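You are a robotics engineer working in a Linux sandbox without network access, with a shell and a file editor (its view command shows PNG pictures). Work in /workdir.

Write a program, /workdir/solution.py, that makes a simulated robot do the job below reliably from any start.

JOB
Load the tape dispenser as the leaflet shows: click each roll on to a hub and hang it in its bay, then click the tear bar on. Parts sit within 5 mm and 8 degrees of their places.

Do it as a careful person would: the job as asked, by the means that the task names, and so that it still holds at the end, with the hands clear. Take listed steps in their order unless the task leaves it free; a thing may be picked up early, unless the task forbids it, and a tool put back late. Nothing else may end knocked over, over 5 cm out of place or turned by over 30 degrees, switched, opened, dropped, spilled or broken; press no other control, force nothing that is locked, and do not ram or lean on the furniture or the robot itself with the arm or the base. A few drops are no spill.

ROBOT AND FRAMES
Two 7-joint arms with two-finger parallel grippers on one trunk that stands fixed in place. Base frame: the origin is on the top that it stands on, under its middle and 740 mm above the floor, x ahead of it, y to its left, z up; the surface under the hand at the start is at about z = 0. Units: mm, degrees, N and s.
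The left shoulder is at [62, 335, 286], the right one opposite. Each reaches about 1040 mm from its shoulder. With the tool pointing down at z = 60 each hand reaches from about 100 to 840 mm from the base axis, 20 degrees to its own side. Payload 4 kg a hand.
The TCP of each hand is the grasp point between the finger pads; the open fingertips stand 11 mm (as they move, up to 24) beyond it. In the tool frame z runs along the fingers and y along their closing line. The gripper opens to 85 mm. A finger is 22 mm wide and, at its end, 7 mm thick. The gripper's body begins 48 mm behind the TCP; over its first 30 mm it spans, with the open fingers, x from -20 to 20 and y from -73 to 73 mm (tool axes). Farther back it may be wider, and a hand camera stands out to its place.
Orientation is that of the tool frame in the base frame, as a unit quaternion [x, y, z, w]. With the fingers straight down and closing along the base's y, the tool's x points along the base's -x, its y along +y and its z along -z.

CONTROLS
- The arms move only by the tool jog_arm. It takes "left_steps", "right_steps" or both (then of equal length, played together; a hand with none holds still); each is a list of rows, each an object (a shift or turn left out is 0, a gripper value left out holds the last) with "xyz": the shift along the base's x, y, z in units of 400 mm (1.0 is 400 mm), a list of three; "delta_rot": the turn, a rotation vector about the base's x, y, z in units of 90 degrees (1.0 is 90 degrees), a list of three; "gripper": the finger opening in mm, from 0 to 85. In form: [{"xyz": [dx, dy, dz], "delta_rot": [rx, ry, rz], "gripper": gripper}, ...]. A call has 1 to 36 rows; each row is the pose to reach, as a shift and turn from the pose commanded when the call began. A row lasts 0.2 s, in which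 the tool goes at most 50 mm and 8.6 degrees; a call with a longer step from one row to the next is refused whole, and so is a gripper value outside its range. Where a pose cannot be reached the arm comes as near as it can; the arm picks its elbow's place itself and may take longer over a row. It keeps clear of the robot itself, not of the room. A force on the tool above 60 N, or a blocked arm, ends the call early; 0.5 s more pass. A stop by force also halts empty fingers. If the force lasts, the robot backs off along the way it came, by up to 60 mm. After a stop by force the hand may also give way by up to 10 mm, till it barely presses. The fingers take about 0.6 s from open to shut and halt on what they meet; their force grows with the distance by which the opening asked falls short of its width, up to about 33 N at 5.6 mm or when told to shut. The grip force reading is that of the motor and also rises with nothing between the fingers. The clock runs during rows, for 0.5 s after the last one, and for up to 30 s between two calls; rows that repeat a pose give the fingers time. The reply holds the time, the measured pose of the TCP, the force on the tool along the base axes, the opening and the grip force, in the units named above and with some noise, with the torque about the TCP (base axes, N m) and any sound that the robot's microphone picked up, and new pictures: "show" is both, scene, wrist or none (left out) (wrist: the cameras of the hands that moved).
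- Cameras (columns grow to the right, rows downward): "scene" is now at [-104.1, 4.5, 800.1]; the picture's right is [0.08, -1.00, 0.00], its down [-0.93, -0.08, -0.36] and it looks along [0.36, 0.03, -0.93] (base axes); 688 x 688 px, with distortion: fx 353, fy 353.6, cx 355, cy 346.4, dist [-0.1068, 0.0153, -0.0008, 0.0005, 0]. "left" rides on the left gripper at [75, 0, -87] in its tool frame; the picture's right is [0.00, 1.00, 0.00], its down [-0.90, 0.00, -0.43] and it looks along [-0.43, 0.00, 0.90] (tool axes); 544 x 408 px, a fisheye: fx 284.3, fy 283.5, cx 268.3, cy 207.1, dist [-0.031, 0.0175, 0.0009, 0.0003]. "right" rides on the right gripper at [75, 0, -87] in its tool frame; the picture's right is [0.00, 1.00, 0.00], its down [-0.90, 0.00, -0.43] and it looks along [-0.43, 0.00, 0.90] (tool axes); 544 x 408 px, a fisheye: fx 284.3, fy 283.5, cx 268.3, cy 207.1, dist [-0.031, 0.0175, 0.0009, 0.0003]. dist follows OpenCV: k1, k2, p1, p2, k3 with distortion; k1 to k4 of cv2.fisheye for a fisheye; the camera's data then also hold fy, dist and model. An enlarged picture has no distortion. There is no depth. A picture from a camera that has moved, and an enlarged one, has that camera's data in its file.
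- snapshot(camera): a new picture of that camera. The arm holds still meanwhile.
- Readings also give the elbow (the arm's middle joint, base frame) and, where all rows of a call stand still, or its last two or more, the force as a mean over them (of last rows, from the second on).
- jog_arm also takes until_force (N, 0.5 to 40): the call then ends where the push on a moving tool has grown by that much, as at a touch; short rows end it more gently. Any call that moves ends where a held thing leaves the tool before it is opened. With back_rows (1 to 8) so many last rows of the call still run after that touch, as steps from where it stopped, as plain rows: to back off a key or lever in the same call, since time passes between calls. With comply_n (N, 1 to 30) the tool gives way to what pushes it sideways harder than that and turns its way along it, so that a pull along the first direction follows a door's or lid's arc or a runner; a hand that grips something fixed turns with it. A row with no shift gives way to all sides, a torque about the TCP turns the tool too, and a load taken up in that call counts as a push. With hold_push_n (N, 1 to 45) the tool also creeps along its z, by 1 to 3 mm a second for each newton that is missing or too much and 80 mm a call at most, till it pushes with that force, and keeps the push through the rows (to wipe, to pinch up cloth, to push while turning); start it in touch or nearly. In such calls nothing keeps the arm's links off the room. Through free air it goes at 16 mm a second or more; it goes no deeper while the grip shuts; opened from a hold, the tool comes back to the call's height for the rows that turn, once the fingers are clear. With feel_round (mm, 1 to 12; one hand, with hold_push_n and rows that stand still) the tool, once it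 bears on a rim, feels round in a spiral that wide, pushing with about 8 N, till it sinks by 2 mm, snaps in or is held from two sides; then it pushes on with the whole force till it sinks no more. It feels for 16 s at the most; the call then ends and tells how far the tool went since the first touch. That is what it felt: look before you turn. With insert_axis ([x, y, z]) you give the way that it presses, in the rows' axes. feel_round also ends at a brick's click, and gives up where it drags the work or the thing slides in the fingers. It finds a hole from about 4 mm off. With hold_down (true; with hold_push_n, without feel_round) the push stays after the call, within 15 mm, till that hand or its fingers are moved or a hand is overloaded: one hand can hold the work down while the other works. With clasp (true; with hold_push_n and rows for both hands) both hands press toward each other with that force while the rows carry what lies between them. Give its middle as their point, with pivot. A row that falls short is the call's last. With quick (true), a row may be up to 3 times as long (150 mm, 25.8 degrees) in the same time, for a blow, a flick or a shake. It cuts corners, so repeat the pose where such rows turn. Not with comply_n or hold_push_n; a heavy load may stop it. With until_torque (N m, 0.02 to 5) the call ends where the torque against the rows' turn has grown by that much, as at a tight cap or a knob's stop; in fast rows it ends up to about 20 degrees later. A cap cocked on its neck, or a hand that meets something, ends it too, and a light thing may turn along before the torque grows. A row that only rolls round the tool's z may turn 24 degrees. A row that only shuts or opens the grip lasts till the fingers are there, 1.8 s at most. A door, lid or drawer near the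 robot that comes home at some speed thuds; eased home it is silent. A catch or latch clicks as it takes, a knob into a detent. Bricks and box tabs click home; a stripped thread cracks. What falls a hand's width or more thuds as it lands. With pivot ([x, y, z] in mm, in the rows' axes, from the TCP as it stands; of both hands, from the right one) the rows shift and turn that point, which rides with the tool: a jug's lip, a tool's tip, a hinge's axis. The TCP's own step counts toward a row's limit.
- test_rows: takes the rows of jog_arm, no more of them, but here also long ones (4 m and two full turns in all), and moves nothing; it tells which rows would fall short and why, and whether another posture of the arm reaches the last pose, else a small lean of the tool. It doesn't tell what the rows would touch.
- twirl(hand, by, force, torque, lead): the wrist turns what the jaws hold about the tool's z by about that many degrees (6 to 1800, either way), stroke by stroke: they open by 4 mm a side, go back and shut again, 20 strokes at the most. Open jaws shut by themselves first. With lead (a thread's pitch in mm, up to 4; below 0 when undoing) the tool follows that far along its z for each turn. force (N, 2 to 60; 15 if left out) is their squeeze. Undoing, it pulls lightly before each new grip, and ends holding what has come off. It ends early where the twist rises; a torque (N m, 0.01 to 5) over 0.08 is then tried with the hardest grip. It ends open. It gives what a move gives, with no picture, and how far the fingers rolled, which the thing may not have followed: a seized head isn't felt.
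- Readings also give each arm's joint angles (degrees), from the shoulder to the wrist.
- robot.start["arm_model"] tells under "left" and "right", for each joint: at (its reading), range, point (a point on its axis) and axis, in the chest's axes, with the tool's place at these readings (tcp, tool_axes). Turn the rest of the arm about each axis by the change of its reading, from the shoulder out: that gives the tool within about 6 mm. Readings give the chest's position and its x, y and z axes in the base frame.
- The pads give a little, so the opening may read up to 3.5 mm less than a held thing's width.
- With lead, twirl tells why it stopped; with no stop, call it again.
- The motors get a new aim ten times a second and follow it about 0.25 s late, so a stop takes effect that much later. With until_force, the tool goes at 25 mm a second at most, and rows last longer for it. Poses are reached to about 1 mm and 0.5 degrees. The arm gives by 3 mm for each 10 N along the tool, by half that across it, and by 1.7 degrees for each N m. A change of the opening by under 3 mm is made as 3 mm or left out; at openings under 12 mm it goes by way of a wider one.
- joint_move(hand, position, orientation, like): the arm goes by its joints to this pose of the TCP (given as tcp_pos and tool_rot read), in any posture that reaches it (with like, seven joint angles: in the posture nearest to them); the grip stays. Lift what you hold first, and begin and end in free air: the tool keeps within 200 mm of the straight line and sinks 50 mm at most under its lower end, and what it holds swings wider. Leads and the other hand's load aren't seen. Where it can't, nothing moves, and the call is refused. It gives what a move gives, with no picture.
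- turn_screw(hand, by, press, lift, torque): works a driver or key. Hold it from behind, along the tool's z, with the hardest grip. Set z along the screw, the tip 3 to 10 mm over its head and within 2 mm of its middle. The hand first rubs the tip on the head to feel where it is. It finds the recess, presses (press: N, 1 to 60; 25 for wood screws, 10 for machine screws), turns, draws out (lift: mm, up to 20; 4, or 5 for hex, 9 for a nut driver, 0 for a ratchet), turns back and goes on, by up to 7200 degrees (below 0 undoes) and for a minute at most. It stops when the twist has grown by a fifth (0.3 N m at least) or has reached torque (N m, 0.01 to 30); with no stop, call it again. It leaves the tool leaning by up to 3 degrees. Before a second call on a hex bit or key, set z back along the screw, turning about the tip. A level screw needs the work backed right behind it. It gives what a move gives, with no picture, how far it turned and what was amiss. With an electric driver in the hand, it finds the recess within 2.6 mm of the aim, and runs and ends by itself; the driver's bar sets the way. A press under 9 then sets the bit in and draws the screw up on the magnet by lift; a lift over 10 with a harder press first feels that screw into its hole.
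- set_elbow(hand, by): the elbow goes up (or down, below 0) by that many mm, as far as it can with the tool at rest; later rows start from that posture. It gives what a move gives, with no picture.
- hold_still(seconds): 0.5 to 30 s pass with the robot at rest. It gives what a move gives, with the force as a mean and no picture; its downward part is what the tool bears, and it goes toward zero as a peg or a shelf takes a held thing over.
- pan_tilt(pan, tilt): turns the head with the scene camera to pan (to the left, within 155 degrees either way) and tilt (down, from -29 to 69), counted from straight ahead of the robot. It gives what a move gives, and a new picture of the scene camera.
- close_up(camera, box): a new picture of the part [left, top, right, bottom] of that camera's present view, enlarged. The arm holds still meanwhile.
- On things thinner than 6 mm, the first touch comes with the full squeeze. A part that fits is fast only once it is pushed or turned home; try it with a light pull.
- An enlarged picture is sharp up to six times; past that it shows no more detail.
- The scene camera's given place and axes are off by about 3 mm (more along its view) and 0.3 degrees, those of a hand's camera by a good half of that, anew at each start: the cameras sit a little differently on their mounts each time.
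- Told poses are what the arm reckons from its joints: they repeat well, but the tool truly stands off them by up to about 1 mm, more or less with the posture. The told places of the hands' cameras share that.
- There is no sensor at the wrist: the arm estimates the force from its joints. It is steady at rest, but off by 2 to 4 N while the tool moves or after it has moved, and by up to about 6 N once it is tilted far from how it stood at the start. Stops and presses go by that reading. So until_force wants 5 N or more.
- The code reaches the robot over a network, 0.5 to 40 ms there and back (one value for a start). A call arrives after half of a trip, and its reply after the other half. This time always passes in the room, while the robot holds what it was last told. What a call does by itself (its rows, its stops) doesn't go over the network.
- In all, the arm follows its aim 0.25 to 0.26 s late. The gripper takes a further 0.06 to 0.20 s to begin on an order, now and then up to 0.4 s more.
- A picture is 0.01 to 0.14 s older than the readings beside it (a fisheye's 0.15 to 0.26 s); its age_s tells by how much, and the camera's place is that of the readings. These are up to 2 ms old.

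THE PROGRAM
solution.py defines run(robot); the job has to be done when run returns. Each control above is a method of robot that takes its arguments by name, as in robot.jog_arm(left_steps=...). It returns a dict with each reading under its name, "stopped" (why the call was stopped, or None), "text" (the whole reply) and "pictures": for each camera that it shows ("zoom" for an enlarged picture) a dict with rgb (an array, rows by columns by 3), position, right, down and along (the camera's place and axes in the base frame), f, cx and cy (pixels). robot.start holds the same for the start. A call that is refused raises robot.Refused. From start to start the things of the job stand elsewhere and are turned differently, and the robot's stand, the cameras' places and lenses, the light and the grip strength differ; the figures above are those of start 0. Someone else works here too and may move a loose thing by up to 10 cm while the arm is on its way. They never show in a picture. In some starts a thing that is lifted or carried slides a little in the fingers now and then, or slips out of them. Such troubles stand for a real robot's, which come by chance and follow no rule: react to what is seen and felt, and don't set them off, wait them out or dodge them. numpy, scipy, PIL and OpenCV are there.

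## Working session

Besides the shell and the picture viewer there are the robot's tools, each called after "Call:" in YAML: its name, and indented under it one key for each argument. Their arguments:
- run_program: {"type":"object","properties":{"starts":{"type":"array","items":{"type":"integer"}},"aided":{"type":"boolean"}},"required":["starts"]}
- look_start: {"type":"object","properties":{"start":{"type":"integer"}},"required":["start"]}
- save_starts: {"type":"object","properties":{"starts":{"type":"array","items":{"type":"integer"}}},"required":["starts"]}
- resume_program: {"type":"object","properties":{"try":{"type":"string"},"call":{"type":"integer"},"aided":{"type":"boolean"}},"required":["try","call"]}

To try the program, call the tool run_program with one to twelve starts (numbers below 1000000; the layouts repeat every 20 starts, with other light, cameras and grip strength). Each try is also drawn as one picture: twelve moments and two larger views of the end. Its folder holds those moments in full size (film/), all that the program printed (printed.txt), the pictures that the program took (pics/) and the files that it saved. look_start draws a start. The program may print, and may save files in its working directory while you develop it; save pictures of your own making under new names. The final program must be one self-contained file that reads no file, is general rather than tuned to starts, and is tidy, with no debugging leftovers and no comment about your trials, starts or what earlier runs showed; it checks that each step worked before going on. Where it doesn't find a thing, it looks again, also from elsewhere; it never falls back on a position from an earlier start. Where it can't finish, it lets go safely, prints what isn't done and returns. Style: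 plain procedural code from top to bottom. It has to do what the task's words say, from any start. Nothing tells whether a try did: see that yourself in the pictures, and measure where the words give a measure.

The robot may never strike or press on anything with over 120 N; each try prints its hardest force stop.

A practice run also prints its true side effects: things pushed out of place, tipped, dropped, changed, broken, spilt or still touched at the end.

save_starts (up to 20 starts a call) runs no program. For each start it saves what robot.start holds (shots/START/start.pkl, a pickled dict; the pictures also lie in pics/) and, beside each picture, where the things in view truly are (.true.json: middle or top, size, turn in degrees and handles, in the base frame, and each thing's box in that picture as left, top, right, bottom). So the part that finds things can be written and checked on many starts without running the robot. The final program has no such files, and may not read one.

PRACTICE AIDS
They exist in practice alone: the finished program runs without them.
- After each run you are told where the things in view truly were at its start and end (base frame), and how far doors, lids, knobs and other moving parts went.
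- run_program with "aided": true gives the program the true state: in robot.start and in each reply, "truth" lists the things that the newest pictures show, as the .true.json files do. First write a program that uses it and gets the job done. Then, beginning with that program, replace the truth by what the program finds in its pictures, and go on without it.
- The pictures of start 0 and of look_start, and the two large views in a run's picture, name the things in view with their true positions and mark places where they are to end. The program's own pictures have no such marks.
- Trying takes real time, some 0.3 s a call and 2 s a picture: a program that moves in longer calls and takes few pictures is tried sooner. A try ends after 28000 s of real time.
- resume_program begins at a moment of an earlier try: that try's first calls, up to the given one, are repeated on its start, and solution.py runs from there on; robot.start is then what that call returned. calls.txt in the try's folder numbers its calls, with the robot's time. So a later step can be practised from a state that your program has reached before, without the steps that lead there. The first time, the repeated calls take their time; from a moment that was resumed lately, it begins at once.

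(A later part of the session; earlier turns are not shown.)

View /workdir/v/m.png

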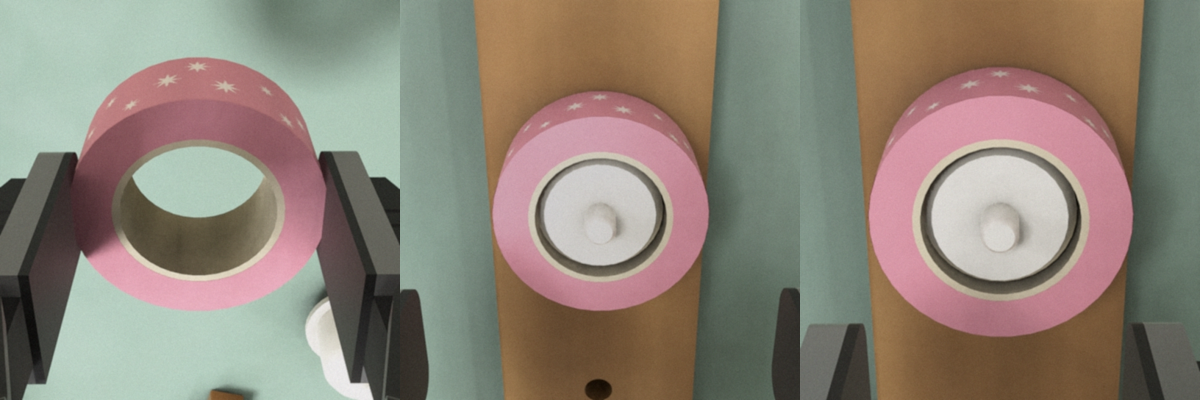

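```bash
cd /workdir; wc -l src/*.py; cat src/a_head.py; cat src/c_robot.py
```

```text
  243 src/a_head.py
  153 src/b_vision.py
  368 src/c_robot.py
  306 src/d_survey.py
  465 src/e_steps.py
   27 src/z_debug.py
 1562 total
"""Loads the tape dispenser as its leaflet shows.

For each roll in turn: a hub is stood in the hub holder, the roll is clicked on to it, and the two
are taken with a slanted hand and hung in their bay. Then the tear bar is clicked on to its pins.

Lengths are in mm and angles in degrees. A pose is a pair (place, turn) in the base frame.
"""
import cv2
import numpy as np
from scipy.spatial import ConvexHull
from scipy.spatial.transform import Rotation as Rot

# The leaflet's order, from left to right as seen from the tear bar's side, and each roll's radius.
ROLLS = {"pink": 24.5, "yellow": 23.5, "green": 25.0, "blue": 24.0, "black": 24.5}

# Hubs and rolls have their origin in their middle and z along the axle, the flange toward -z.
HUB_PROFILE = [(2.7, -18.5), (3.5, -17.7), (3.5, -10.5), (18, -10.5), (18, -8.5), (14.6, -8.5),
               (14.6, 7.5), (12.8, 10.5), (3.5, 10.5), (3.5, 17.7), (2.7, 18.5)]
HUB_HALF, ROLL_HALF, BORE, CORE = 10.5, 9.5, 15.0, 16.2
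ROLL_SEAT = 1.0  # how far a clicked roll's middle lies along the axle from its hub's

# The holder and the dispenser have their origin on the table under their middle and x along them.
# The dispenser's x runs from the first bay to the last, and the rail for the bar lies toward -y.
HOLDER_TOP, HOLES = 16.0, (-136, -68, 0, 68, 136)
BAYS, SLOT_Y, AXLE_Z, CHEEK_TOP = (-84, -42, 0, 42, 84), 14.6, 44.8, 54.0
PIN_X, PIN_Y, PIN_TOP, RAIL_TOP = 90.0, -39.3, 43.0, 34.0
BAR_HALF = np.array([107.8, 6.92, 5.4])

HANDS = ("left", "right")
CAMERA_PLACE = np.array([75.0, 0.0, -87.0])
CAMERA_TURN = Rot.from_euler("YZ", [-25.5, 90], degrees=True)
REST_ANGLES = {"left": [-55, 5, 0, 90, 0, 85, 60], "right": [-10, 5, 0, 90, 0, 85, 60]}

ALONG, ACROSS, UP = np.eye(3)
LEVEL = Rot.identity()
DOWN = Rot.from_quat([0, 1, 0, 0])
YAWS = range(0, 360, 15)

state = {}


# ---------------------------------------------------------------- geometry

def unit(vector):
    return np.asarray(vector, float) / np.linalg.norm(vector)


def about(axis, angle):
    return Rot.from_rotvec(unit(axis) * angle, degrees=True)


def swing(old, new):
    """The shortest turn that takes one direction to another."""
    axis = np.cross(old, new)
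    if np.linalg.norm(axis) < 1e-9:
        axis = np.cross(old, [0.6, 0.8, 0.1])
    return about(axis, angle_between(old, new))


def angle_between(a, b):
    return float(np.degrees(np.arccos(np.clip(unit(a) @ unit(b), -1, 1))))


def carry(pose, points):
    """Points of a thing's own frame in the frame that its pose is given in."""
    return pose[0] + pose[1].apply(points)


def chain(first, second):
    return carry(first, second[0]), first[1] * second[1]


def inverse(pose):
    return -pose[1].inv().apply(pose[0]), pose[1].inv()


def raised(pose, height):
    return pose[0] + UP * height, pose[1]


def axle(pose):
    return pose[1].apply(UP)


def heading(turn):
    """The direction of a thing's x axis on the table."""
    way = turn.apply(ALONG)
    return np.degrees(np.arctan2(way[1], way[0]))


def solid(corners):
    """A convex solid: its corners and the planes of its faces."""
    corners = np.array(corners, float)
    return corners, np.unique(ConvexHull(corners).equations.round(6), axis=0)


def block(xs, ys, zs):
    return solid([[x, y, z] for x in xs for y in ys for z in zs])


def drum(*rims):
    """A convex solid of revolution through the rims (radius, z)."""
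    return solid(np.vstack([ring(radius, z, 24)[:, :3] for radius, z in rims]))


def ring(radius, z, count, sign=0, centre=(0, 0)):
    """Edge points of a level circle: place, direction and sign (1 where it is brighter outside)."""
    t = np.arange(count) * 2 * np.pi / count
    c, s = np.cos(t), np.sin(t)
    return np.c_[centre[0] + radius * c, centre[1] + radius * s, z + 0 * t, -s, c, 0 * t, sign + 0 * t]


def line(start, end, count, sign=0):
    """Edge points of a straight edge; the sign is 1 where it is brighter to the right of it."""
    start, end = np.array(start, float), np.array(end, float)
    t = (np.arange(count)[:, None] + 0.5) / count
    return np.c_[start + t * (end - start), np.tile(unit(end - start), (count, 1)), np.full(count, sign)]


def frame(xs, ys, z, counts, sign=0):
    """Edge points of a level rectangle; the sign is 1 where it is brighter outside."""
    corners = [[xs[0], ys[0], z], [xs[1], ys[0], z], [xs[1], ys[1], z], [xs[0], ys[1], z]]
    return np.vstack([line(corners[i], corners[(i + 1) % 4], counts[i % 2], sign) for i in range(4)])


def hidden(points, eye, solids):
    """Which points a solid hides from the eye."""
    covered = np.zeros(len(points), bool)
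    for _, faces in solids:
        start = points @ faces[:, :3].T + faces[:, 3] + 0.15
        slope = (eye - points) @ faces[:, :3].T
        crossing = -start / np.where(abs(slope) < 1e-9, 1e-9, slope)
        enter = np.where(slope < 0, crossing, 0).max(1)
        leave = np.where(slope >= 0, crossing, 1).min(1)
        covered |= np.maximum(enter, 0) < np.minimum(leave, 1)
    return covered


# ---------------------------------------------------------------- shapes of the things
# A shape has edge points, round walls (radius, bottom, top) whose outline depends on the view, and convex solids.

def hub_shape(shift=0.0):
    profile = [(radius, z + shift) for radius, z in HUB_PROFILE]
    solids = [drum(*profile[:3]), drum(*profile[3:5]), drum(*profile[5:8]), drum(*profile[8:])]
    rims = [ring(radius, z, 60 if radius > 10 else 18) for radius, z in profile[:1] + profile[2:-2] + profile[-1:]]
    walls = [(*low, high[1]) for low, high in zip(profile, profile[1:]) if low[0] == high[0]]
    return dict(edges=np.vstack(rims), walls=walls, solids=solids)


def roll_shape(radius):
    rims = []
    for side in (-1, 1):
        z = side * ROLL_HALF
        rims += [ring(radius - 0.08, z, 80), ring(CORE, z, 40, -side), ring(BORE, z, 40, side)]
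    return dict(edges=np.vstack(rims), walls=[(radius, -ROLL_HALF, ROLL_HALF)],
                solids=[drum((radius, -ROLL_HALF), (radius, ROLL_HALF))])


def loaded_shape(radius):
    hub, roll = hub_shape(-ROLL_SEAT), roll_shape(radius)
    edges = np.vstack([hub["edges"], roll["edges"]])
    return dict(edges=edges, walls=hub["walls"] + roll["walls"], solids=hub["solids"] + roll["solids"])


def bar_shape():
    x, y, z = BAR_HALF
    edges = [frame((-x, x), (-y, y), side * z, (50, 14)) for side in (-1, 1)]
    edges += [line([end, side, -z], [end, side, z], 10) for side in (-y, y) for end in (-x, x)]
    edges += [ring(3.57, side * z, 32, side, (end, 0)) for side in (-1, 1) for end in (-PIN_X, PIN_X)]
    return dict(edges=np.vstack(edges), walls=[], solids=[block((-x, x), (-y, y), (-z, z))])


def holder_shape():
    edges = [ring(4.0, HOLDER_TOP, 28, 1, (x, 0)) for x in HOLES]
    edges.append(frame((-160, 160), (-28, 28), HOLDER_TOP - 0.3, (50, 10)))
    return dict(edges=np.vstack(edges), walls=[], solids=[block((-160, 160), (-28, 28), (0, HOLDER_TOP - 0.3))])


def dispenser_shape():
    solids = [block((-114, 114), (-50.6, 50.6), (0, 14.5)), block((-108, 108), (-46, -32.8), (14.5, RAIL_TOP))]
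    edges = [frame((-114, 114), (-50.6, 50.6), 14.5, (45, 20)), frame((-108, 108), (-46, -32.8), RAIL_TOP, (40, 5))]
    edges += [ring(1.8, PIN_TOP, 12, 0, (x, PIN_Y)) for x in (-PIN_X, PIN_X)]
    for bay in BAYS:
        for xs in ((bay - 17, bay - 12), (bay + 12, bay + 17)):
            solids.append(solid([[x, SLOT_Y + side * y, z] for x in xs for side in (-1, 1)
                                 for y, z in ((13, CHEEK_TOP), (24, 16))]))
            for side in (-1, 1):
                edges.append(frame(xs, sorted(SLOT_Y + side * np.array([7.3, 13])), CHEEK_TOP, (3, 3)))
                edges += [line([x, SLOT_Y + side * 13, CHEEK_TOP], [x, SLOT_Y + side * 21.5, 29], 4) for x in xs]
    return dict(edges=np.vstack(edges), walls=[], solids=solids)


def pads_shape():
    """The edges of the fully open finger pads that a hand's own camera sees, in the tool frame."""
    edges = []
    for s in (-1, 1):
        inner, outer, face = s * 44.37, s * 49.46, s * 42.6
        edges += [line([10.55, inner, -25.9], [10.55, inner, 4.2], 20, s),
                  line([10.55, outer, -25.9], [10.55, outer, -2.8], 20, -s),
                  line([10.55, inner, -25.9], [10.55, outer, -25.9], 10, -s),
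                  line([9.95, inner, 9.18], [9.95, outer, 9.18], 8),
                  line([-11, face, -18], [-11, face, 6], 14, -s),
                  line([-7, face, 11.3], [7, face, 11.3], 10, -s)]
    return dict(edges=np.vstack(edges), walls=[], solids=[])


def fingertip(opening):
    """How far the fingertips stand beyond the TCP."""
    return float(np.sqrt(57.5 ** 2 - (opening / 2 - 5.7) ** 2) - 33.0)


def gripper_boxes(opening):
    """The fingers (the first four) and the rest of a hand, as ranges along the tool's axes."""
    half, tip = opening / 2, fingertip(opening)
    finger = [((-11, 11), (half, half + 7.5), (tip - 37.5, tip)),
              ((-8, 8), (half + 7, half + 13.5), (tip - 40, tip - 6))]
    links = [((-14, 14), (half + 1, half + 21), (tip - 56, tip - 36)),
             ((-20, 20), (8, half + 12), (tip - 90, tip - 52)),
             ((-14, 14), (half + 15, half + 31), (tip - 75, tip - 49)),
             ((-14, 14), (30, 71), (-98, -58))]
    sides = [(xs, (s * ys[0], s * ys[1]), zs) for xs, ys, zs in finger + links for s in (-1, 1)]
    return sides + [((-20, 20), (-35, 35), (-92, -48)), ((-38, 38), (-38, 38), (-165, -90)),
                    ((-58, -35), (-22, 22), (-128, -86)), ((68, 100), (-14, 14), (-116, -80)),
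                    ((35, 80), (-48, 48), (-165, -125))]


SHAPES = {"hub": hub_shape(), "bar": bar_shape(), "holder": holder_shape(), "dispenser": dispenser_shape(),
          "pads": pads_shape(),
          **{colour: roll_shape(radius) for colour, radius in ROLLS.items()},
          **{colour + " loaded": loaded_shape(radius) for colour, radius in ROLLS.items()}}

# The poses in the dispenser that the parts are to end in.
SEATS = {"bar": [(np.array([0, PIN_Y, RAIL_TOP + BAR_HALF[2]]), about(UP, yaw)) for yaw in (0, 180)],
         **{colour + " loaded": [(np.array([bay + ROLL_SEAT, SLOT_Y, AXLE_Z]), about(ACROSS, 90))]
            for colour, bay in zip(ROLLS, BAYS)}}
SEATED_SOLIDS = {kind: [solid(carry(seats[0], corners)) for corners, _ in SHAPES[kind]["solids"]]
                 for kind, seats in SEATS.items()}


def corners_of(kind):
    return np.vstack([corners for corners, _ in SHAPES[kind]["solids"]])


# ---------------------------------------------------------------- the robot's controls

class Setback(Exception):
    """A step did not work; the job goes on from a fresh look at the table."""


class NoWay(Setback):
    """No hand can be brought to any of the poses that would serve."""


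def command(control, **arguments):
    """Runs a control that moves or waits, keeps its readings and sees that a held thing is still there."""
    reply = state["reading"] = getattr(state["robot"], control)(**arguments)
    trace(control, arguments)  #D
    state["snapped"] |= "snap" in reply["text"]
    held = state["held"]
    if held and opening_of(held["hand"]) < held["width"] - 6:
        state["held"] = None
        raise Setback(f"the {held['kind']} slipped out of the fingers")
    return reply


def tool_pose(hand):
    reading = state["reading"]
    return np.array(reading[hand + "_tcp_pos"], float), Rot.from_quat(reading[hand + "_tool_rot"])


def joint_angles(hand):
    return np.array(state["reading"][hand + "_joint angles"], float)


def opening_of(hand):
    return state["reading"][hand + "_grip_width"]


def jog(hand, pose, pace=30.0, rest=0, **options):
    """Moves the tool straight to a pose, by at most pace mm a row, then keeps still for some rows."""
    place, turn = tool_pose(hand)
    shift, spin = pose[0] - place, (pose[1] * turn.inv()).as_rotvec(degrees=True)
    count = int(np.clip(max(np.linalg.norm(shift) / pace, np.linalg.norm(spin) / 6) + 1, 1, 36 - rest))
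    shares = [(i + 1) / count for i in range(count)] + [1.0] * rest
    rows = [{"xyz": list(shift * s / 400), "delta_rot": list(spin * s / 90)} for s in shares]
    return command("jog_arm", **{hand + "_steps": rows}, **options)


def settle(hand, pose, within=0.5):
    """Brings the tool as near to a pose as the joints allow."""
    for _ in range(3):
        jog(hand, pose, rest=2)
        place, turn = tool_pose(hand)
        if np.linalg.norm((place - pose[0])[:2]) < within and np.degrees((turn * pose[1].inv()).magnitude()) < within:
            break
    if np.linalg.norm(place - pose[0]) > 3:
        raise Setback(f"the {hand} hand fell short of its aim")


def set_fingers(hand, opening):
    command("jog_arm", **{hand + "_steps": [{"gripper": float(opening)}]})


def view(camera, picture):
    """A picture with its camera's calibrated place; one from a hand also gets what the hand itself hides."""
    if camera == "scene":
        return dict(picture, name=camera, position=picture["position"] + state["scene shift"])
    axes = Rot.from_matrix(np.array([picture["right"], picture["down"], picture["along"]]).T)
    tool = tool_pose(camera)[0], axes * CAMERA_TURN.inv()
    own = [block(*ranges) for ranges in gripper_boxes(opening_of(camera))[:13]]
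    return dict(picture, name=camera, position=carry(tool, state["camera place"][camera]), tool=tool, own=[(own, tool)])


def snapshot(camera):
    return keep(view(camera, state["robot"].snapshot(camera=camera)["pictures"][camera]))  #D
    return view(camera, state["robot"].snapshot(camera=camera)["pictures"][camera])


def close_up(camera, place, half):
    """An enlarged picture of what lies within half mm of a place."""
    cam = state["robot"].start["pictures"][camera]
    if camera == "scene":
        cam = view(camera, cam)
    else:
        tool = tool_pose(camera)
        right, down, along = (tool[1] * CAMERA_TURN).as_matrix().T
        cam = dict(cam, position=carry(tool, state["camera place"][camera]), right=right, down=down, along=along)
    size = np.array(cam["rgb"].shape[1::-1]) - 1.0
    reach = np.clip(cam["f"] * np.arctan2(half, np.linalg.norm(place - cam["position"])), size[0] / 14, size[1] / 2)
    middle = np.clip(project(cam, place), reach, size - reach)
    reply = state["robot"].close_up(camera=camera, box=[*map(float, middle - reach), *map(float, middle + reach)])
    return keep(view(camera, reply["pictures"]["zoom"]))  #D
    return view(camera, reply["pictures"]["zoom"])


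def calibrate_camera(hand):
    """Finds where a hand's camera truly sits, from how it sees the open finger pads."""
    if opening_of(hand) < 84:
        set_fingers(hand, 85)
        command("hold_still", seconds=0.5)
    cam = dict(close_up(hand, carry(tool_pose(hand), [0, 0, -8]), 62), own=[])
    tool = cam["tool"]
    pose, _ = best_shift(cam, "pads", tool, 6, across=tool[0] - cam["position"])
    pose, share = fit_pose(cam, "pads", pose, (3, 3, 3, 0.1, 0.1, 0.1))
    note("calibrate", hand, carry(inverse(pose), cam["position"]), share)  #D
    if share > 0.6:
        state["camera place"][hand] = carry(inverse(pose), cam["position"])
        state["calibrated"].add(hand)


# ---------------------------------------------------------------- arm postures and free space

CELL, MAP_LOW, MAP_SIZE = 2.0, np.array([-200.0, -800.0]), (550, 900)
MARGINS = (0, 2, 4, 6, 8, 12, 16, 22, 30, 44, 56, 70)
MOST_ROLL = 15.0  # how far the line on which the fingers close may be off the level


def arm_points(hand, angles):
    """For rows of joint angles: a point on each joint's axis, these axes, the TCP and the tool's axes."""
    model, reading = state["robot"].start["arm_model"][hand], state["reading"]
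    turn = np.tile(np.array(reading["chest axes"], float).T, (len(angles), 1, 1))
    shift = np.tile(np.array(reading["chest position"], float), (len(angles), 1))
    points, axes = [], []
    for i, (point, axis) in enumerate(zip(np.array(model["point"]), np.array(model["axis"]))):
        points.append(turn @ point + shift)
        axes.append(turn @ axis)
        turn = turn @ Rot.from_rotvec(np.outer(angles[:, i] - model["at"][i], unit(axis)), degrees=True).as_matrix()
        shift = points[-1] - turn @ point
    return np.stack(points, 1), np.stack(axes, 1), turn @ model["tcp"] + shift, turn @ np.array(model["tool_axes"]).T


def solve_angles(hand, places, turns, angles, rounds):
    """Joint angles near the given ones that reach the poses, and which of them do."""
    angles = np.array(angles, float)
    for _ in range(rounds):
        points, axes, tcp, tool = arm_points(hand, angles)
        spin = Rot.from_matrix(turns @ tool.transpose(0, 2, 1)).as_rotvec()
        miss = np.c_[(places - tcp) / 300, spin]
        slopes = np.concatenate([np.cross(axes, tcp[:, None] - points) / 300, axes], 2)
        step = slopes @ np.linalg.solve(slopes.transpose(0, 2, 1) @ slopes + 0.002 * np.eye(6), miss[..., None])
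        step = np.degrees(step[..., 0])
        angles += step / np.maximum(1, abs(step).max(1, keepdims=True) / 20)
    return (angles + 180) % 360 - 180, np.linalg.norm(miss, axis=1) < 0.005


def first_guess(hand, places, turns, outward):
    """Rough joint angles for tool poses, with the elbow swung outward by some degrees."""
    side = 1 if hand == "left" else -1
    wrist = places - 309 * turns[:, :, 2] - arm_points(hand, np.zeros((1, 7)))[0][0, 1]
    inward = -side * np.degrees(np.arctan2(wrist[:, 1], wrist[:, 0]))
    angles = np.tile([-outward, 30 + 0.3 * abs(outward), -1.1 * outward, 100, 0.5 * outward, 55, 0], (len(places), 1))
    angles[:, 0] += inward
    _, axes, _, tool = arm_points(hand, angles)
    spin = Rot.from_matrix(turns @ tool.transpose(0, 2, 1)).as_quat()
    angles[:, 6] = np.degrees(2 * np.arctan2((spin[:, :3] * axes[:, 6]).sum(1), spin[:, 3]))
    return angles


def paint(heights, corners, top):
    """Raises the height map to top over the outline of some corners."""
    cells = cv2.convexHull(np.round((corners[:, :2] - MAP_LOW) / CELL)[:, ::-1].astype(np.int32))
    heights[cv2.fillConvexPoly(np.zeros(MAP_SIZE, np.uint8), cells, 1).astype(bool) & (heights < top)] = top


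def map_obstacles(leave_out=()):
    """Maps how high everything stands, grown by each of the margins."""
    heights = state["clutter"].copy()
    paint(heights, block((-70, 60), (-32, 32), (0, 1))[0], 100)
    paint(heights, ring(50, 0, 16)[:, :3], 60)
    paint(heights, block((-150, 22), (-24, 24), (0, 1))[0], 900)
    for hand in HANDS:
        shoulder = arm_points(hand, np.zeros((1, 7)))[0][0, 0]
        paint(heights, ring(52, 0, 16, 0, shoulder)[:, :3], 340)
    for thing in state["things"]:
        if not any(thing is other for other in leave_out):
            for corners, _ in SHAPES[thing["kind"]]["solids"]:
                corners = carry(thing["pose"], corners)
                paint(heights, corners, corners[:, 2].max())
    state["grown"] = []
    for step in range(int(MARGINS[-1] / CELL) + 1):
        if step * CELL in MARGINS:
            state["grown"].append(heights)
        heights = cv2.dilate(heights, cv2.getStructuringElement((cv2.MORPH_CROSS, cv2.MORPH_RECT)[step % 2], (3, 3)))


def clearance(points):
    """How far points are from the mapped obstacles, up to the largest margin."""
    cells = np.clip(np.round((points[..., :2] - MAP_LOW) / CELL), 0, np.array(MAP_SIZE) - 1).astype(int)
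    i, j = cells[..., 0], cells[..., 1]
    gaps = np.full(points.shape[:-1], float(MARGINS[-1]))
    for margin, heights in zip(MARGINS, state["grown"]):
        gaps = np.minimum(gaps, np.maximum(margin, points[..., 2] - heights[i, j]))
    return gaps


def fill(boxes, spacing):
    """Points all through some boxes."""
    grids = [np.meshgrid(*[np.linspace(a, b, int(abs(b - a) / spacing) + 2) for a, b in ranges]) for ranges in boxes]
    return np.vstack([np.stack(grid, -1).reshape(-1, 3) for grid in grids])


def placed(points, places, turns):
    """Tool-frame points at each of many tool poses."""
    return places[:, None] + points @ turns.transpose(0, 2, 1)


def arm_line(hand, angles):
    """Points along the middle of an arm, from the shoulder to the fingers."""
    points, _, tcp, _ = arm_points(hand, angles)
    t = np.linspace(0, 1, 8)[:, None]
    bends = [points[:, 1], points[:, 3], points[:, 5], tcp]
    return np.concatenate([a[:, None] + t * (b - a)[:, None] for a, b in zip(bends, bends[1:])], 1)


def other_hand(hand):
    return HANDS[1 - HANDS.index(hand)]


def posture_cost(hand, angles, other_angles):
    """How awkward postures are; infinite where the arm would meet something or a joint's end."""
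    limits = np.array(state["robot"].start["arm_model"][hand]["range"])
    spare = np.minimum(angles - limits[:, 0], limits[:, 1] - angles)
    line_points = arm_line(hand, angles)
    other = arm_line(other_hand(hand), np.array([other_angles], float))[0]
    between = np.linalg.norm(line_points[:, :, None] - other, axis=3).min((1, 2))
    around = clearance(line_points[:, 7:21]).min(1)
    elbow = line_points[:, 7]
    cost = (np.maximum(0, 22 - spare) ** 2).sum(1) / 40 + np.maximum(0, 35 - angles[:, 3]) / 4
    cost += np.maximum(0, abs(elbow[:, 1]) - 500) / 12 + np.maximum(0, 430 - elbow[:, 2]) / 20
    cost += np.maximum(0, 230 - between) / 10 + (70 - around) / 4 + np.maximum(0, -angles[:, 1]) / 10
    return np.where((spare.min(1) > 3) & (between > 130) & (around > 50) & (elbow[:, 2] > 300), cost, np.inf)


def way_is_clear(hand, start, end):
    """Whether the arm and its load stay clear of everything on the way between two postures."""
    angles = start + np.linspace(0, 1, 25)[1:, None] * (end - start)
    _, _, tcp, tool = arm_points(hand, angles)
    body, held = fill(gripper_boxes(opening_of(hand)), 25), state["held"]
    if held and held["hand"] == hand:
        body = np.vstack([body, carry(held["in hand"], corners_of(held["kind"]))])
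    gaps = clearance(placed(body, tcp, tool)).min(1)
    needed = np.minimum(22, np.minimum(gaps[0] + 2 * np.arange(24), gaps[-1] + 2 * np.arange(24)[::-1]))
    lines = arm_line(hand, angles)
    other = arm_line(other_hand(hand), joint_angles(other_hand(hand))[None])[0]
    between = np.linalg.norm(lines[:, :, None] - other, axis=3).min((1, 2))
    wide = abs(lines[:, 7:, 1]).max(1)
    clear = (gaps >= np.maximum(needed, 8)).all() and clearance(lines[:, 7:21]).min() > 50 and between.min() > 125
    narrow = wide.max() < max(560, wide[0], wide[-1]) + 25
    return bool(clear and narrow and lines[:, :, 0].max() < max(600, tcp[[0, -1], 0].max()))


def travel(hand, pose, angles):
    """Takes the tool through free air to a pose, in the given posture. Gives whether it got there."""
    start, end = joint_angles(hand), np.array(angles, float)
    ways = [[end]]
    ends = arm_points(hand, np.array([start, end]))[2]
    for lift in (60, 130, 220):
        halfway = np.array([(2 * start + end) / 3, (start + 2 * end) / 3])
        _, _, tcp, tool = arm_points(hand, halfway)
        tcp[:, 2] = ends[:, 2].max() + lift
        over, reached = solve_angles(hand, tcp, tool, halfway, 15)
        if reached.all():
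            ways.append([*over, end])
    folded = [np.r_[a[0] + a[2], REST_ANGLES[hand][1:6], a[6]] for a in (start, end)]
    for stop in folded:
        stop[0] = np.clip((stop[0] + 180) % 360 - 180, -30, 30)
    ways += [[folded[0], end], [folded[1], end], [*folded, end]]
    for way in ways:
        if all(way_is_clear(hand, a, b) for a, b in zip([start] + way, way)):
            break
    else:
        note("no clear way", hand, start, end)  #D
        return False
    stops = []
    for a, b in zip([start] + way, way):
        count = int(abs(b - a)[:6].max() / 70) + 1
        stops += [a + (b - a) * (i + 1) / count for i in range(count)]
    _, _, places, turns = arm_points(hand, np.array(stops))
    poses = [(place, Rot.from_matrix(turn)) for place, turn in zip(places[:-1], turns)] + [pose]
    for (place, turn), stop in zip(poses, stops):
        try:
            reply = command("joint_move", hand=hand, position=list(place), orientation=list(turn.as_quat()),
                            like=list(stop))
        except state["robot"].Refused as refusal:
            note("refused", refusal, stop)  #D
            return False
        if reply["stopped"]:
            raise Setback(f"the {hand} hand was stopped on its way: {reply['stopped']}")
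    return bool(np.linalg.norm(tool_pose(hand)[0] - pose[0]) < 10)


def park(hand):
    """Folds an arm up, out of the other's way and of the scene camera's view."""
    rest = np.array(REST_ANGLES[hand], float)
    _, _, places, turns = arm_points(hand, rest[None])
    for lift in (0, 80, 120):
        if np.linalg.norm(tool_pose(hand)[0] - places[0]) < 20:
            return
        if lift:
            jog(hand, raised(tool_pose(hand), lift))
        map_obstacles()
        travel(hand, (places[0], Rot.from_matrix(turns[0])), rest)


def tightness(poses, openings, body_room=5):
    """What it costs to bring a hand to tool poses for lack of room; infinite where it doesn't fit."""
    places, turns = np.array([p[0] for p in poses]), np.array([p[1].as_matrix() for p in poses])
    fingers = np.vstack([fill(gripper_boxes(opening)[:4], 7) for opening in openings])
    gaps = np.sort(clearance(placed(fingers, places, turns)), 1)[:, [0, 10, 40]]
    body_gap = clearance(placed(fill(gripper_boxes(max(openings))[4:], 14), places, turns)).min(1)
    return np.where((gaps[:, 0] > 1.0) & (body_gap > body_room), (12 / (gaps + 1)).sum(1) + 150 / (body_gap + 1), np.inf)


def slant_cost(poses, most_roll):
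    """What a slanted tool costs; infinite where it leans too far or its fingers don't close on the level."""
    axes = np.array([pose[1].as_matrix()[2] for pose in poses])
    lean = np.degrees(np.arccos(np.clip(-axes[:, 2], -1, 1)))
    roll = np.degrees(np.arcsin(np.minimum(abs(axes[:, 1]), 1)))
    return np.where((lean < 57) & (roll < most_roll), lean / 12 + roll / 2, np.inf)


def rank_poses(poses, costs, openings, rise, most=200, most_roll=MOST_ROLL):
    """Ranks tool poses, with their costs for each hand, by how well it can come down on them from rise mm above.

    Gives rows (cost, hand, index of the pose, joint angles above it), the best first."""
    places, turns = np.array([p[0] for p in poses]), np.array([p[1].as_matrix() for p in poses])
    shared = slant_cost(poses, most_roll)
    level = np.flatnonzero(np.isfinite(shared))
    if len(level):
        shared[level] += tightness([poses[i] for i in level], openings)
    ranked = []
    for hand in costs:
        total = shared + costs[hand]
        chosen = np.argsort(total)[:min(most, np.isfinite(total).sum())]
        if len(chosen) == 0:
            continue
        guess = np.stack([first_guess(hand, places[chosen], turns[chosen], out) for out in (-15, 25, 60)], 1)
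        chosen = np.repeat(chosen, 3)
        low, low_reached = solve_angles(hand, places[chosen], turns[chosen], guess.reshape(-1, 7), 22)
        high, high_reached = solve_angles(hand, places[chosen] + UP * rise, turns[chosen], low, 7)
        other = REST_ANGLES[other_hand(hand)]
        total = total[chosen] + np.maximum(posture_cost(hand, low, other), posture_cost(hand, high, other))
        total += abs(high - joint_angles(hand)).max(1) / 60
        total[~(low_reached & high_reached) | (abs(high - low).max(1) > 45)] = np.inf
        ranked += [(total[i], hand, chosen[i], high[i]) for i in np.flatnonzero(np.isfinite(total))]
    return sorted(ranked, key=lambda row: row[0])


def come_above(poses, costs, openings, rise, leave_out=(), most_roll=MOST_ROLL):
    """Brings a hand rise mm above the best of some tool poses. Gives the hand and the pose's index."""
    map_obstacles(leave_out)
    ranked = rank_poses(poses, costs, openings, rise, most_roll=most_roll)
    note("ranked", len(ranked), [(round(float(c), 1), h, int(i)) for c, h, i, _ in ranked[:3]], ranked[0][3].round() if ranked else "")  #D
    tried = []
    for _, hand, index, angles in ranked:
        if any(hand == h and abs(angles - a).max() < 15 for h, a in tried):
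            continue
        tried.append((hand, angles))
        park(other_hand(hand))
        map_obstacles()
        if travel(hand, raised(poses[index], rise), angles):
            drop = list((poses[index][0] - tool_pose(hand)[0]) / 400)
            reply = state["robot"].test_rows(**{hand + "_steps": [{"xyz": drop}]})
            if not any("fall short" in key for key in reply):
                return hand, index
            note("short", reply["text"])  #D
        if len(tried) > 12:
            break
    raise NoWay("no hand can get there")
```

```bash
cd /workdir; cat src/b_vision.py
```

```text
# ---------------------------------------------------------------- fitting shapes to pictures

def project(cam, points):
    """Pixels of base-frame points."""
    d = np.asarray(points, float) - cam["position"]
    depth = np.maximum(d @ cam["along"], 1e-3)
    x, y = d @ cam["right"] / depth, d @ cam["down"] / depth
    if cam.get("model") == "fisheye":
        k, r = cam["dist"], np.maximum(np.hypot(x, y), 1e-9)
        t = np.arctan(r)
        scale = t * (1 + k[0] * t ** 2 + k[1] * t ** 4 + k[2] * t ** 6 + k[3] * t ** 8) / r
        x, y = x * scale, y * scale
    elif cam.get("model") == "radial":
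        k, r2 = cam["dist"], x * x + y * y
        scale = np.where(r2 < 3.0, 1 + k[0] * r2 + k[1] * r2 ** 2 + k[4] * r2 ** 3, 10.0)
        x, y = (x * scale + 2 * k[2] * x * y + k[3] * (r2 + 2 * x * x),
                y * scale + k[2] * (r2 + 2 * y * y) + 2 * k[3] * x * y)
    return np.stack([cam["cx"] + cam["f"] * x, cam["cy"] + cam.get("fy", cam["f"]) * y], -1)


def in_picture(cam, pixels):
    return ((pixels > 3) & (pixels < np.array(cam["rgb"].shape[1::-1]) - 4)).all(-1)


def sample(image, pixels):
    """The image's values at a two-dimensional array of pixel places."""
    places = np.clip(pixels, -9, 9999).astype(np.float32)
    return cv2.remap(image, places, None, cv2.INTER_LINEAR, borderMode=cv2.BORDER_REPLICATE)


def smooth(cam):
    if "smooth" not in cam:
        cam["smooth"] = cv2.GaussianBlur(cam["rgb"].astype(np.float32), (0, 0), 0.9)
    return cam["smooth"]


def blocked(cam, points, others):
    """Which points are hidden from a camera by other things, given as pairs (solids, pose)."""
    covered = np.zeros(len(points), bool)
    for solids, pose in others:
        back = inverse(pose)
        covered |= hidden(carry(back, points), carry(back, cam["position"]), solids)
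    return covered


def cargo():
    """The solids of the parts that were placed in the dispenser, in its frame."""
    return [part for kind in state["placed"] for part in SEATED_SOLIDS[kind]]


def visible_edges(cam, kind, pose, others=()):
    """A thing's visible edge points, with their pixels, their normals in the picture and their signs."""
    shape, eye = SHAPES[kind], carry(inverse(pose), cam["position"])
    edges = [shape["edges"]]
    for radius, low, high in shape["walls"]:
        if np.hypot(*eye[:2]) > radius + 5:
            for side in (-1, 1):
                a = np.arctan2(eye[1], eye[0]) + side * np.arccos(radius / np.hypot(*eye[:2]))
                x, y = radius * np.cos(a), radius * np.sin(a)
                edges.append(line([x, y, low], [x, y, high], int(1 + (high - low) * np.hypot(*unit(eye)[:2]) / 1.6)))
    edges = np.vstack(edges)
    if kind != "pads":
        # On a face that is seen nearly edge-on, the inner rings and then the far rim run into the near rim.
        slant = abs(eye[2] - edges[:, 2]) / max(np.hypot(*eye[:2]), 1e-9)
        edges = edges[slant >= np.where(edges[:, 6] != 0, 0.3, np.where(edges[:, :2] @ eye[:2] < 0, 0.1, 0))]
    edges = edges[~hidden(edges[:, :3], eye, shape["solids"] + (cargo() if kind == "dispenser" else []))]
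    points = carry(pose, edges[:, :3])
    pixels = project(cam, points)
    ways = project(cam, points + 0.2 * pose[1].apply(edges[:, 3:6])) - pixels
    normals = ways[:, ::-1] * [-1, 1] / np.maximum(np.linalg.norm(ways, axis=1), 1e-9)[:, None]
    seen = in_picture(cam, pixels) & ~blocked(cam, points, list(others) + cam.get("own", []))
    return points[seen], pixels[seen], normals[seen], edges[seen, 6]


def edge_strength(change, signs):
    """How much a change of colour counts as an edge of the expected sign."""
    size = np.linalg.norm(change, axis=-1)
    return np.where(signs * change.sum(-1) < -0.5 * size, 0.1 * size, size)


def best_shift(cam, kind, pose, reach, others=(), across=UP):
    """The pose, shifted by up to reach square to a direction, that lies best on the picture's edges,
    and how strong these edges are."""
    points, pixels, normals, signs = visible_edges(cam, kind, pose, others)
    if len(points) < 12:
        return pose, 0.0
    axes = swing(UP, across).as_matrix().T[:2]
    motion = np.stack([project(cam, points + axis) - pixels for axis in axes])
    scale = np.linalg.norm(motion, axis=2).mean()
    step = max(1.0, reach * scale / 16)
    count = int(reach * scale / step + 1)
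    grid = np.arange(-count, count + 1) * step / scale
    shifts = np.stack(np.meshgrid(grid, grid), -1).reshape(-1, 2)
    at = pixels + np.tensordot(shifts, motion, 1)
    image = cv2.GaussianBlur(smooth(cam), (0, 0), 0.6 * step)
    change = sample(image, at + step * normals) - sample(image, at - step * normals)
    scores = np.sqrt(np.minimum(edge_strength(change, signs), 70)).mean(1)
    return (pose[0] + shifts[scores.argmax()] @ axes, pose[1]), scores.max()


def edge_gaps(cam, edges, reach):
    """For each visible edge point: the gap to the picture's edge, how it changes as the point shifts,
    how clear that edge is, and the gap that still counts as a match."""
    points, pixels, normals, signs = edges
    motion = np.stack([((project(cam, points + 0.1 * axis) - pixels) * normals).sum(1) * 10 for axis in np.eye(3)], 1)
    scale = np.median(np.linalg.norm(motion, axis=1))
    span = int(max(3, reach * scale + 1))
    steps = np.arange(-span - 1, span + 2)
    colours = sample(smooth(cam), pixels[:, None] + steps[:, None] * normals[:, None])
    strength = edge_strength(colours[:, 2:] - colours[:, :-2], signs[:, None])
    mid, before, after = strength[:, 1:-1], strength[:, :-2], strength[:, 2:]
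    peaks = np.where((mid >= before) & (mid > after), mid, 0)
    k = (np.sqrt(peaks) * np.exp(-0.7 * (steps[2:-2] / span) ** 2)).argmax(1)
    i = np.arange(len(k))
    bend = np.maximum(2 * mid[i, k] - before[i, k] - after[i, k], 1e-6)
    gaps = steps[2:-2][k] + np.clip(0.5 * (after[i, k] - before[i, k]) / bend, -0.5, 0.5)
    return gaps / scale, motion / scale, np.clip((peaks[i, k] - 4) / 10, 0, 1), max(0.3, 0.8 / scale)


def matched_share(cam, kind, pose, others):
    """The share of a thing's visible edges that the picture shows; its outline and its holes count most."""
    edges = points, _, normals, signs = visible_edges(cam, kind, pose, others)
    if len(points) < 50:
        return 0.0
    gaps, _, clear, limit = edge_gaps(cam, edges, 0.5)
    behind, aside = 2 * points - cam["position"], 2 * normals @ np.array([cam["right"], cam["down"]])
    itself = [(SHAPES[kind]["solids"], pose)]
    inner = blocked(cam, behind + aside, itself) & blocked(cam, behind - aside, itself)
    return float(np.average((abs(gaps) < limit) & (clear > 0.25), weights=np.where(inner & (signs == 0), 0.35, 1)))


def fit_pose(cam, kind, pose, slack, others=(), axes=LEVEL, reaches=(2.5, 1.8, 1.2, 0.8, 0.5)):
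    """Moves a pose till the thing's edges lie on those of the picture. Gives it and its matched share.

    slack tells how far the pose may well be off: three shifts and three turns along the given axes."""
    spread = np.kron(np.eye(2), axes.as_matrix()) * np.r_[slack[:3], np.radians(slack[3:])]
    moved = np.zeros(6)
    for reach in reaches:
        edges = visible_edges(cam, kind, pose, others)
        if len(edges[0]) < 12:
            break
        gaps, motion, clear, limit = edge_gaps(cam, edges, reach)
        slopes, step = np.c_[motion, np.cross(edges[0] - pose[0], motion)] @ spread, np.zeros(6)
        for width in (2, 1, 1, 0.5, 0.5, 0.25, 0.25):
            weights = 2 * clear / (1 + ((gaps - slopes @ step) / max(width * reach, 0.6 * limit)) ** 2) ** 2
            weighted = slopes.T * weights
            step = np.linalg.solve(weighted @ slopes + np.eye(6), weighted @ gaps - moved)
        moved += step
        change = spread @ step
        pose = pose[0] + change[:3], Rot.from_rotvec(change[3:]) * pose[1]
    return pose, matched_share(cam, kind, pose, others)
```

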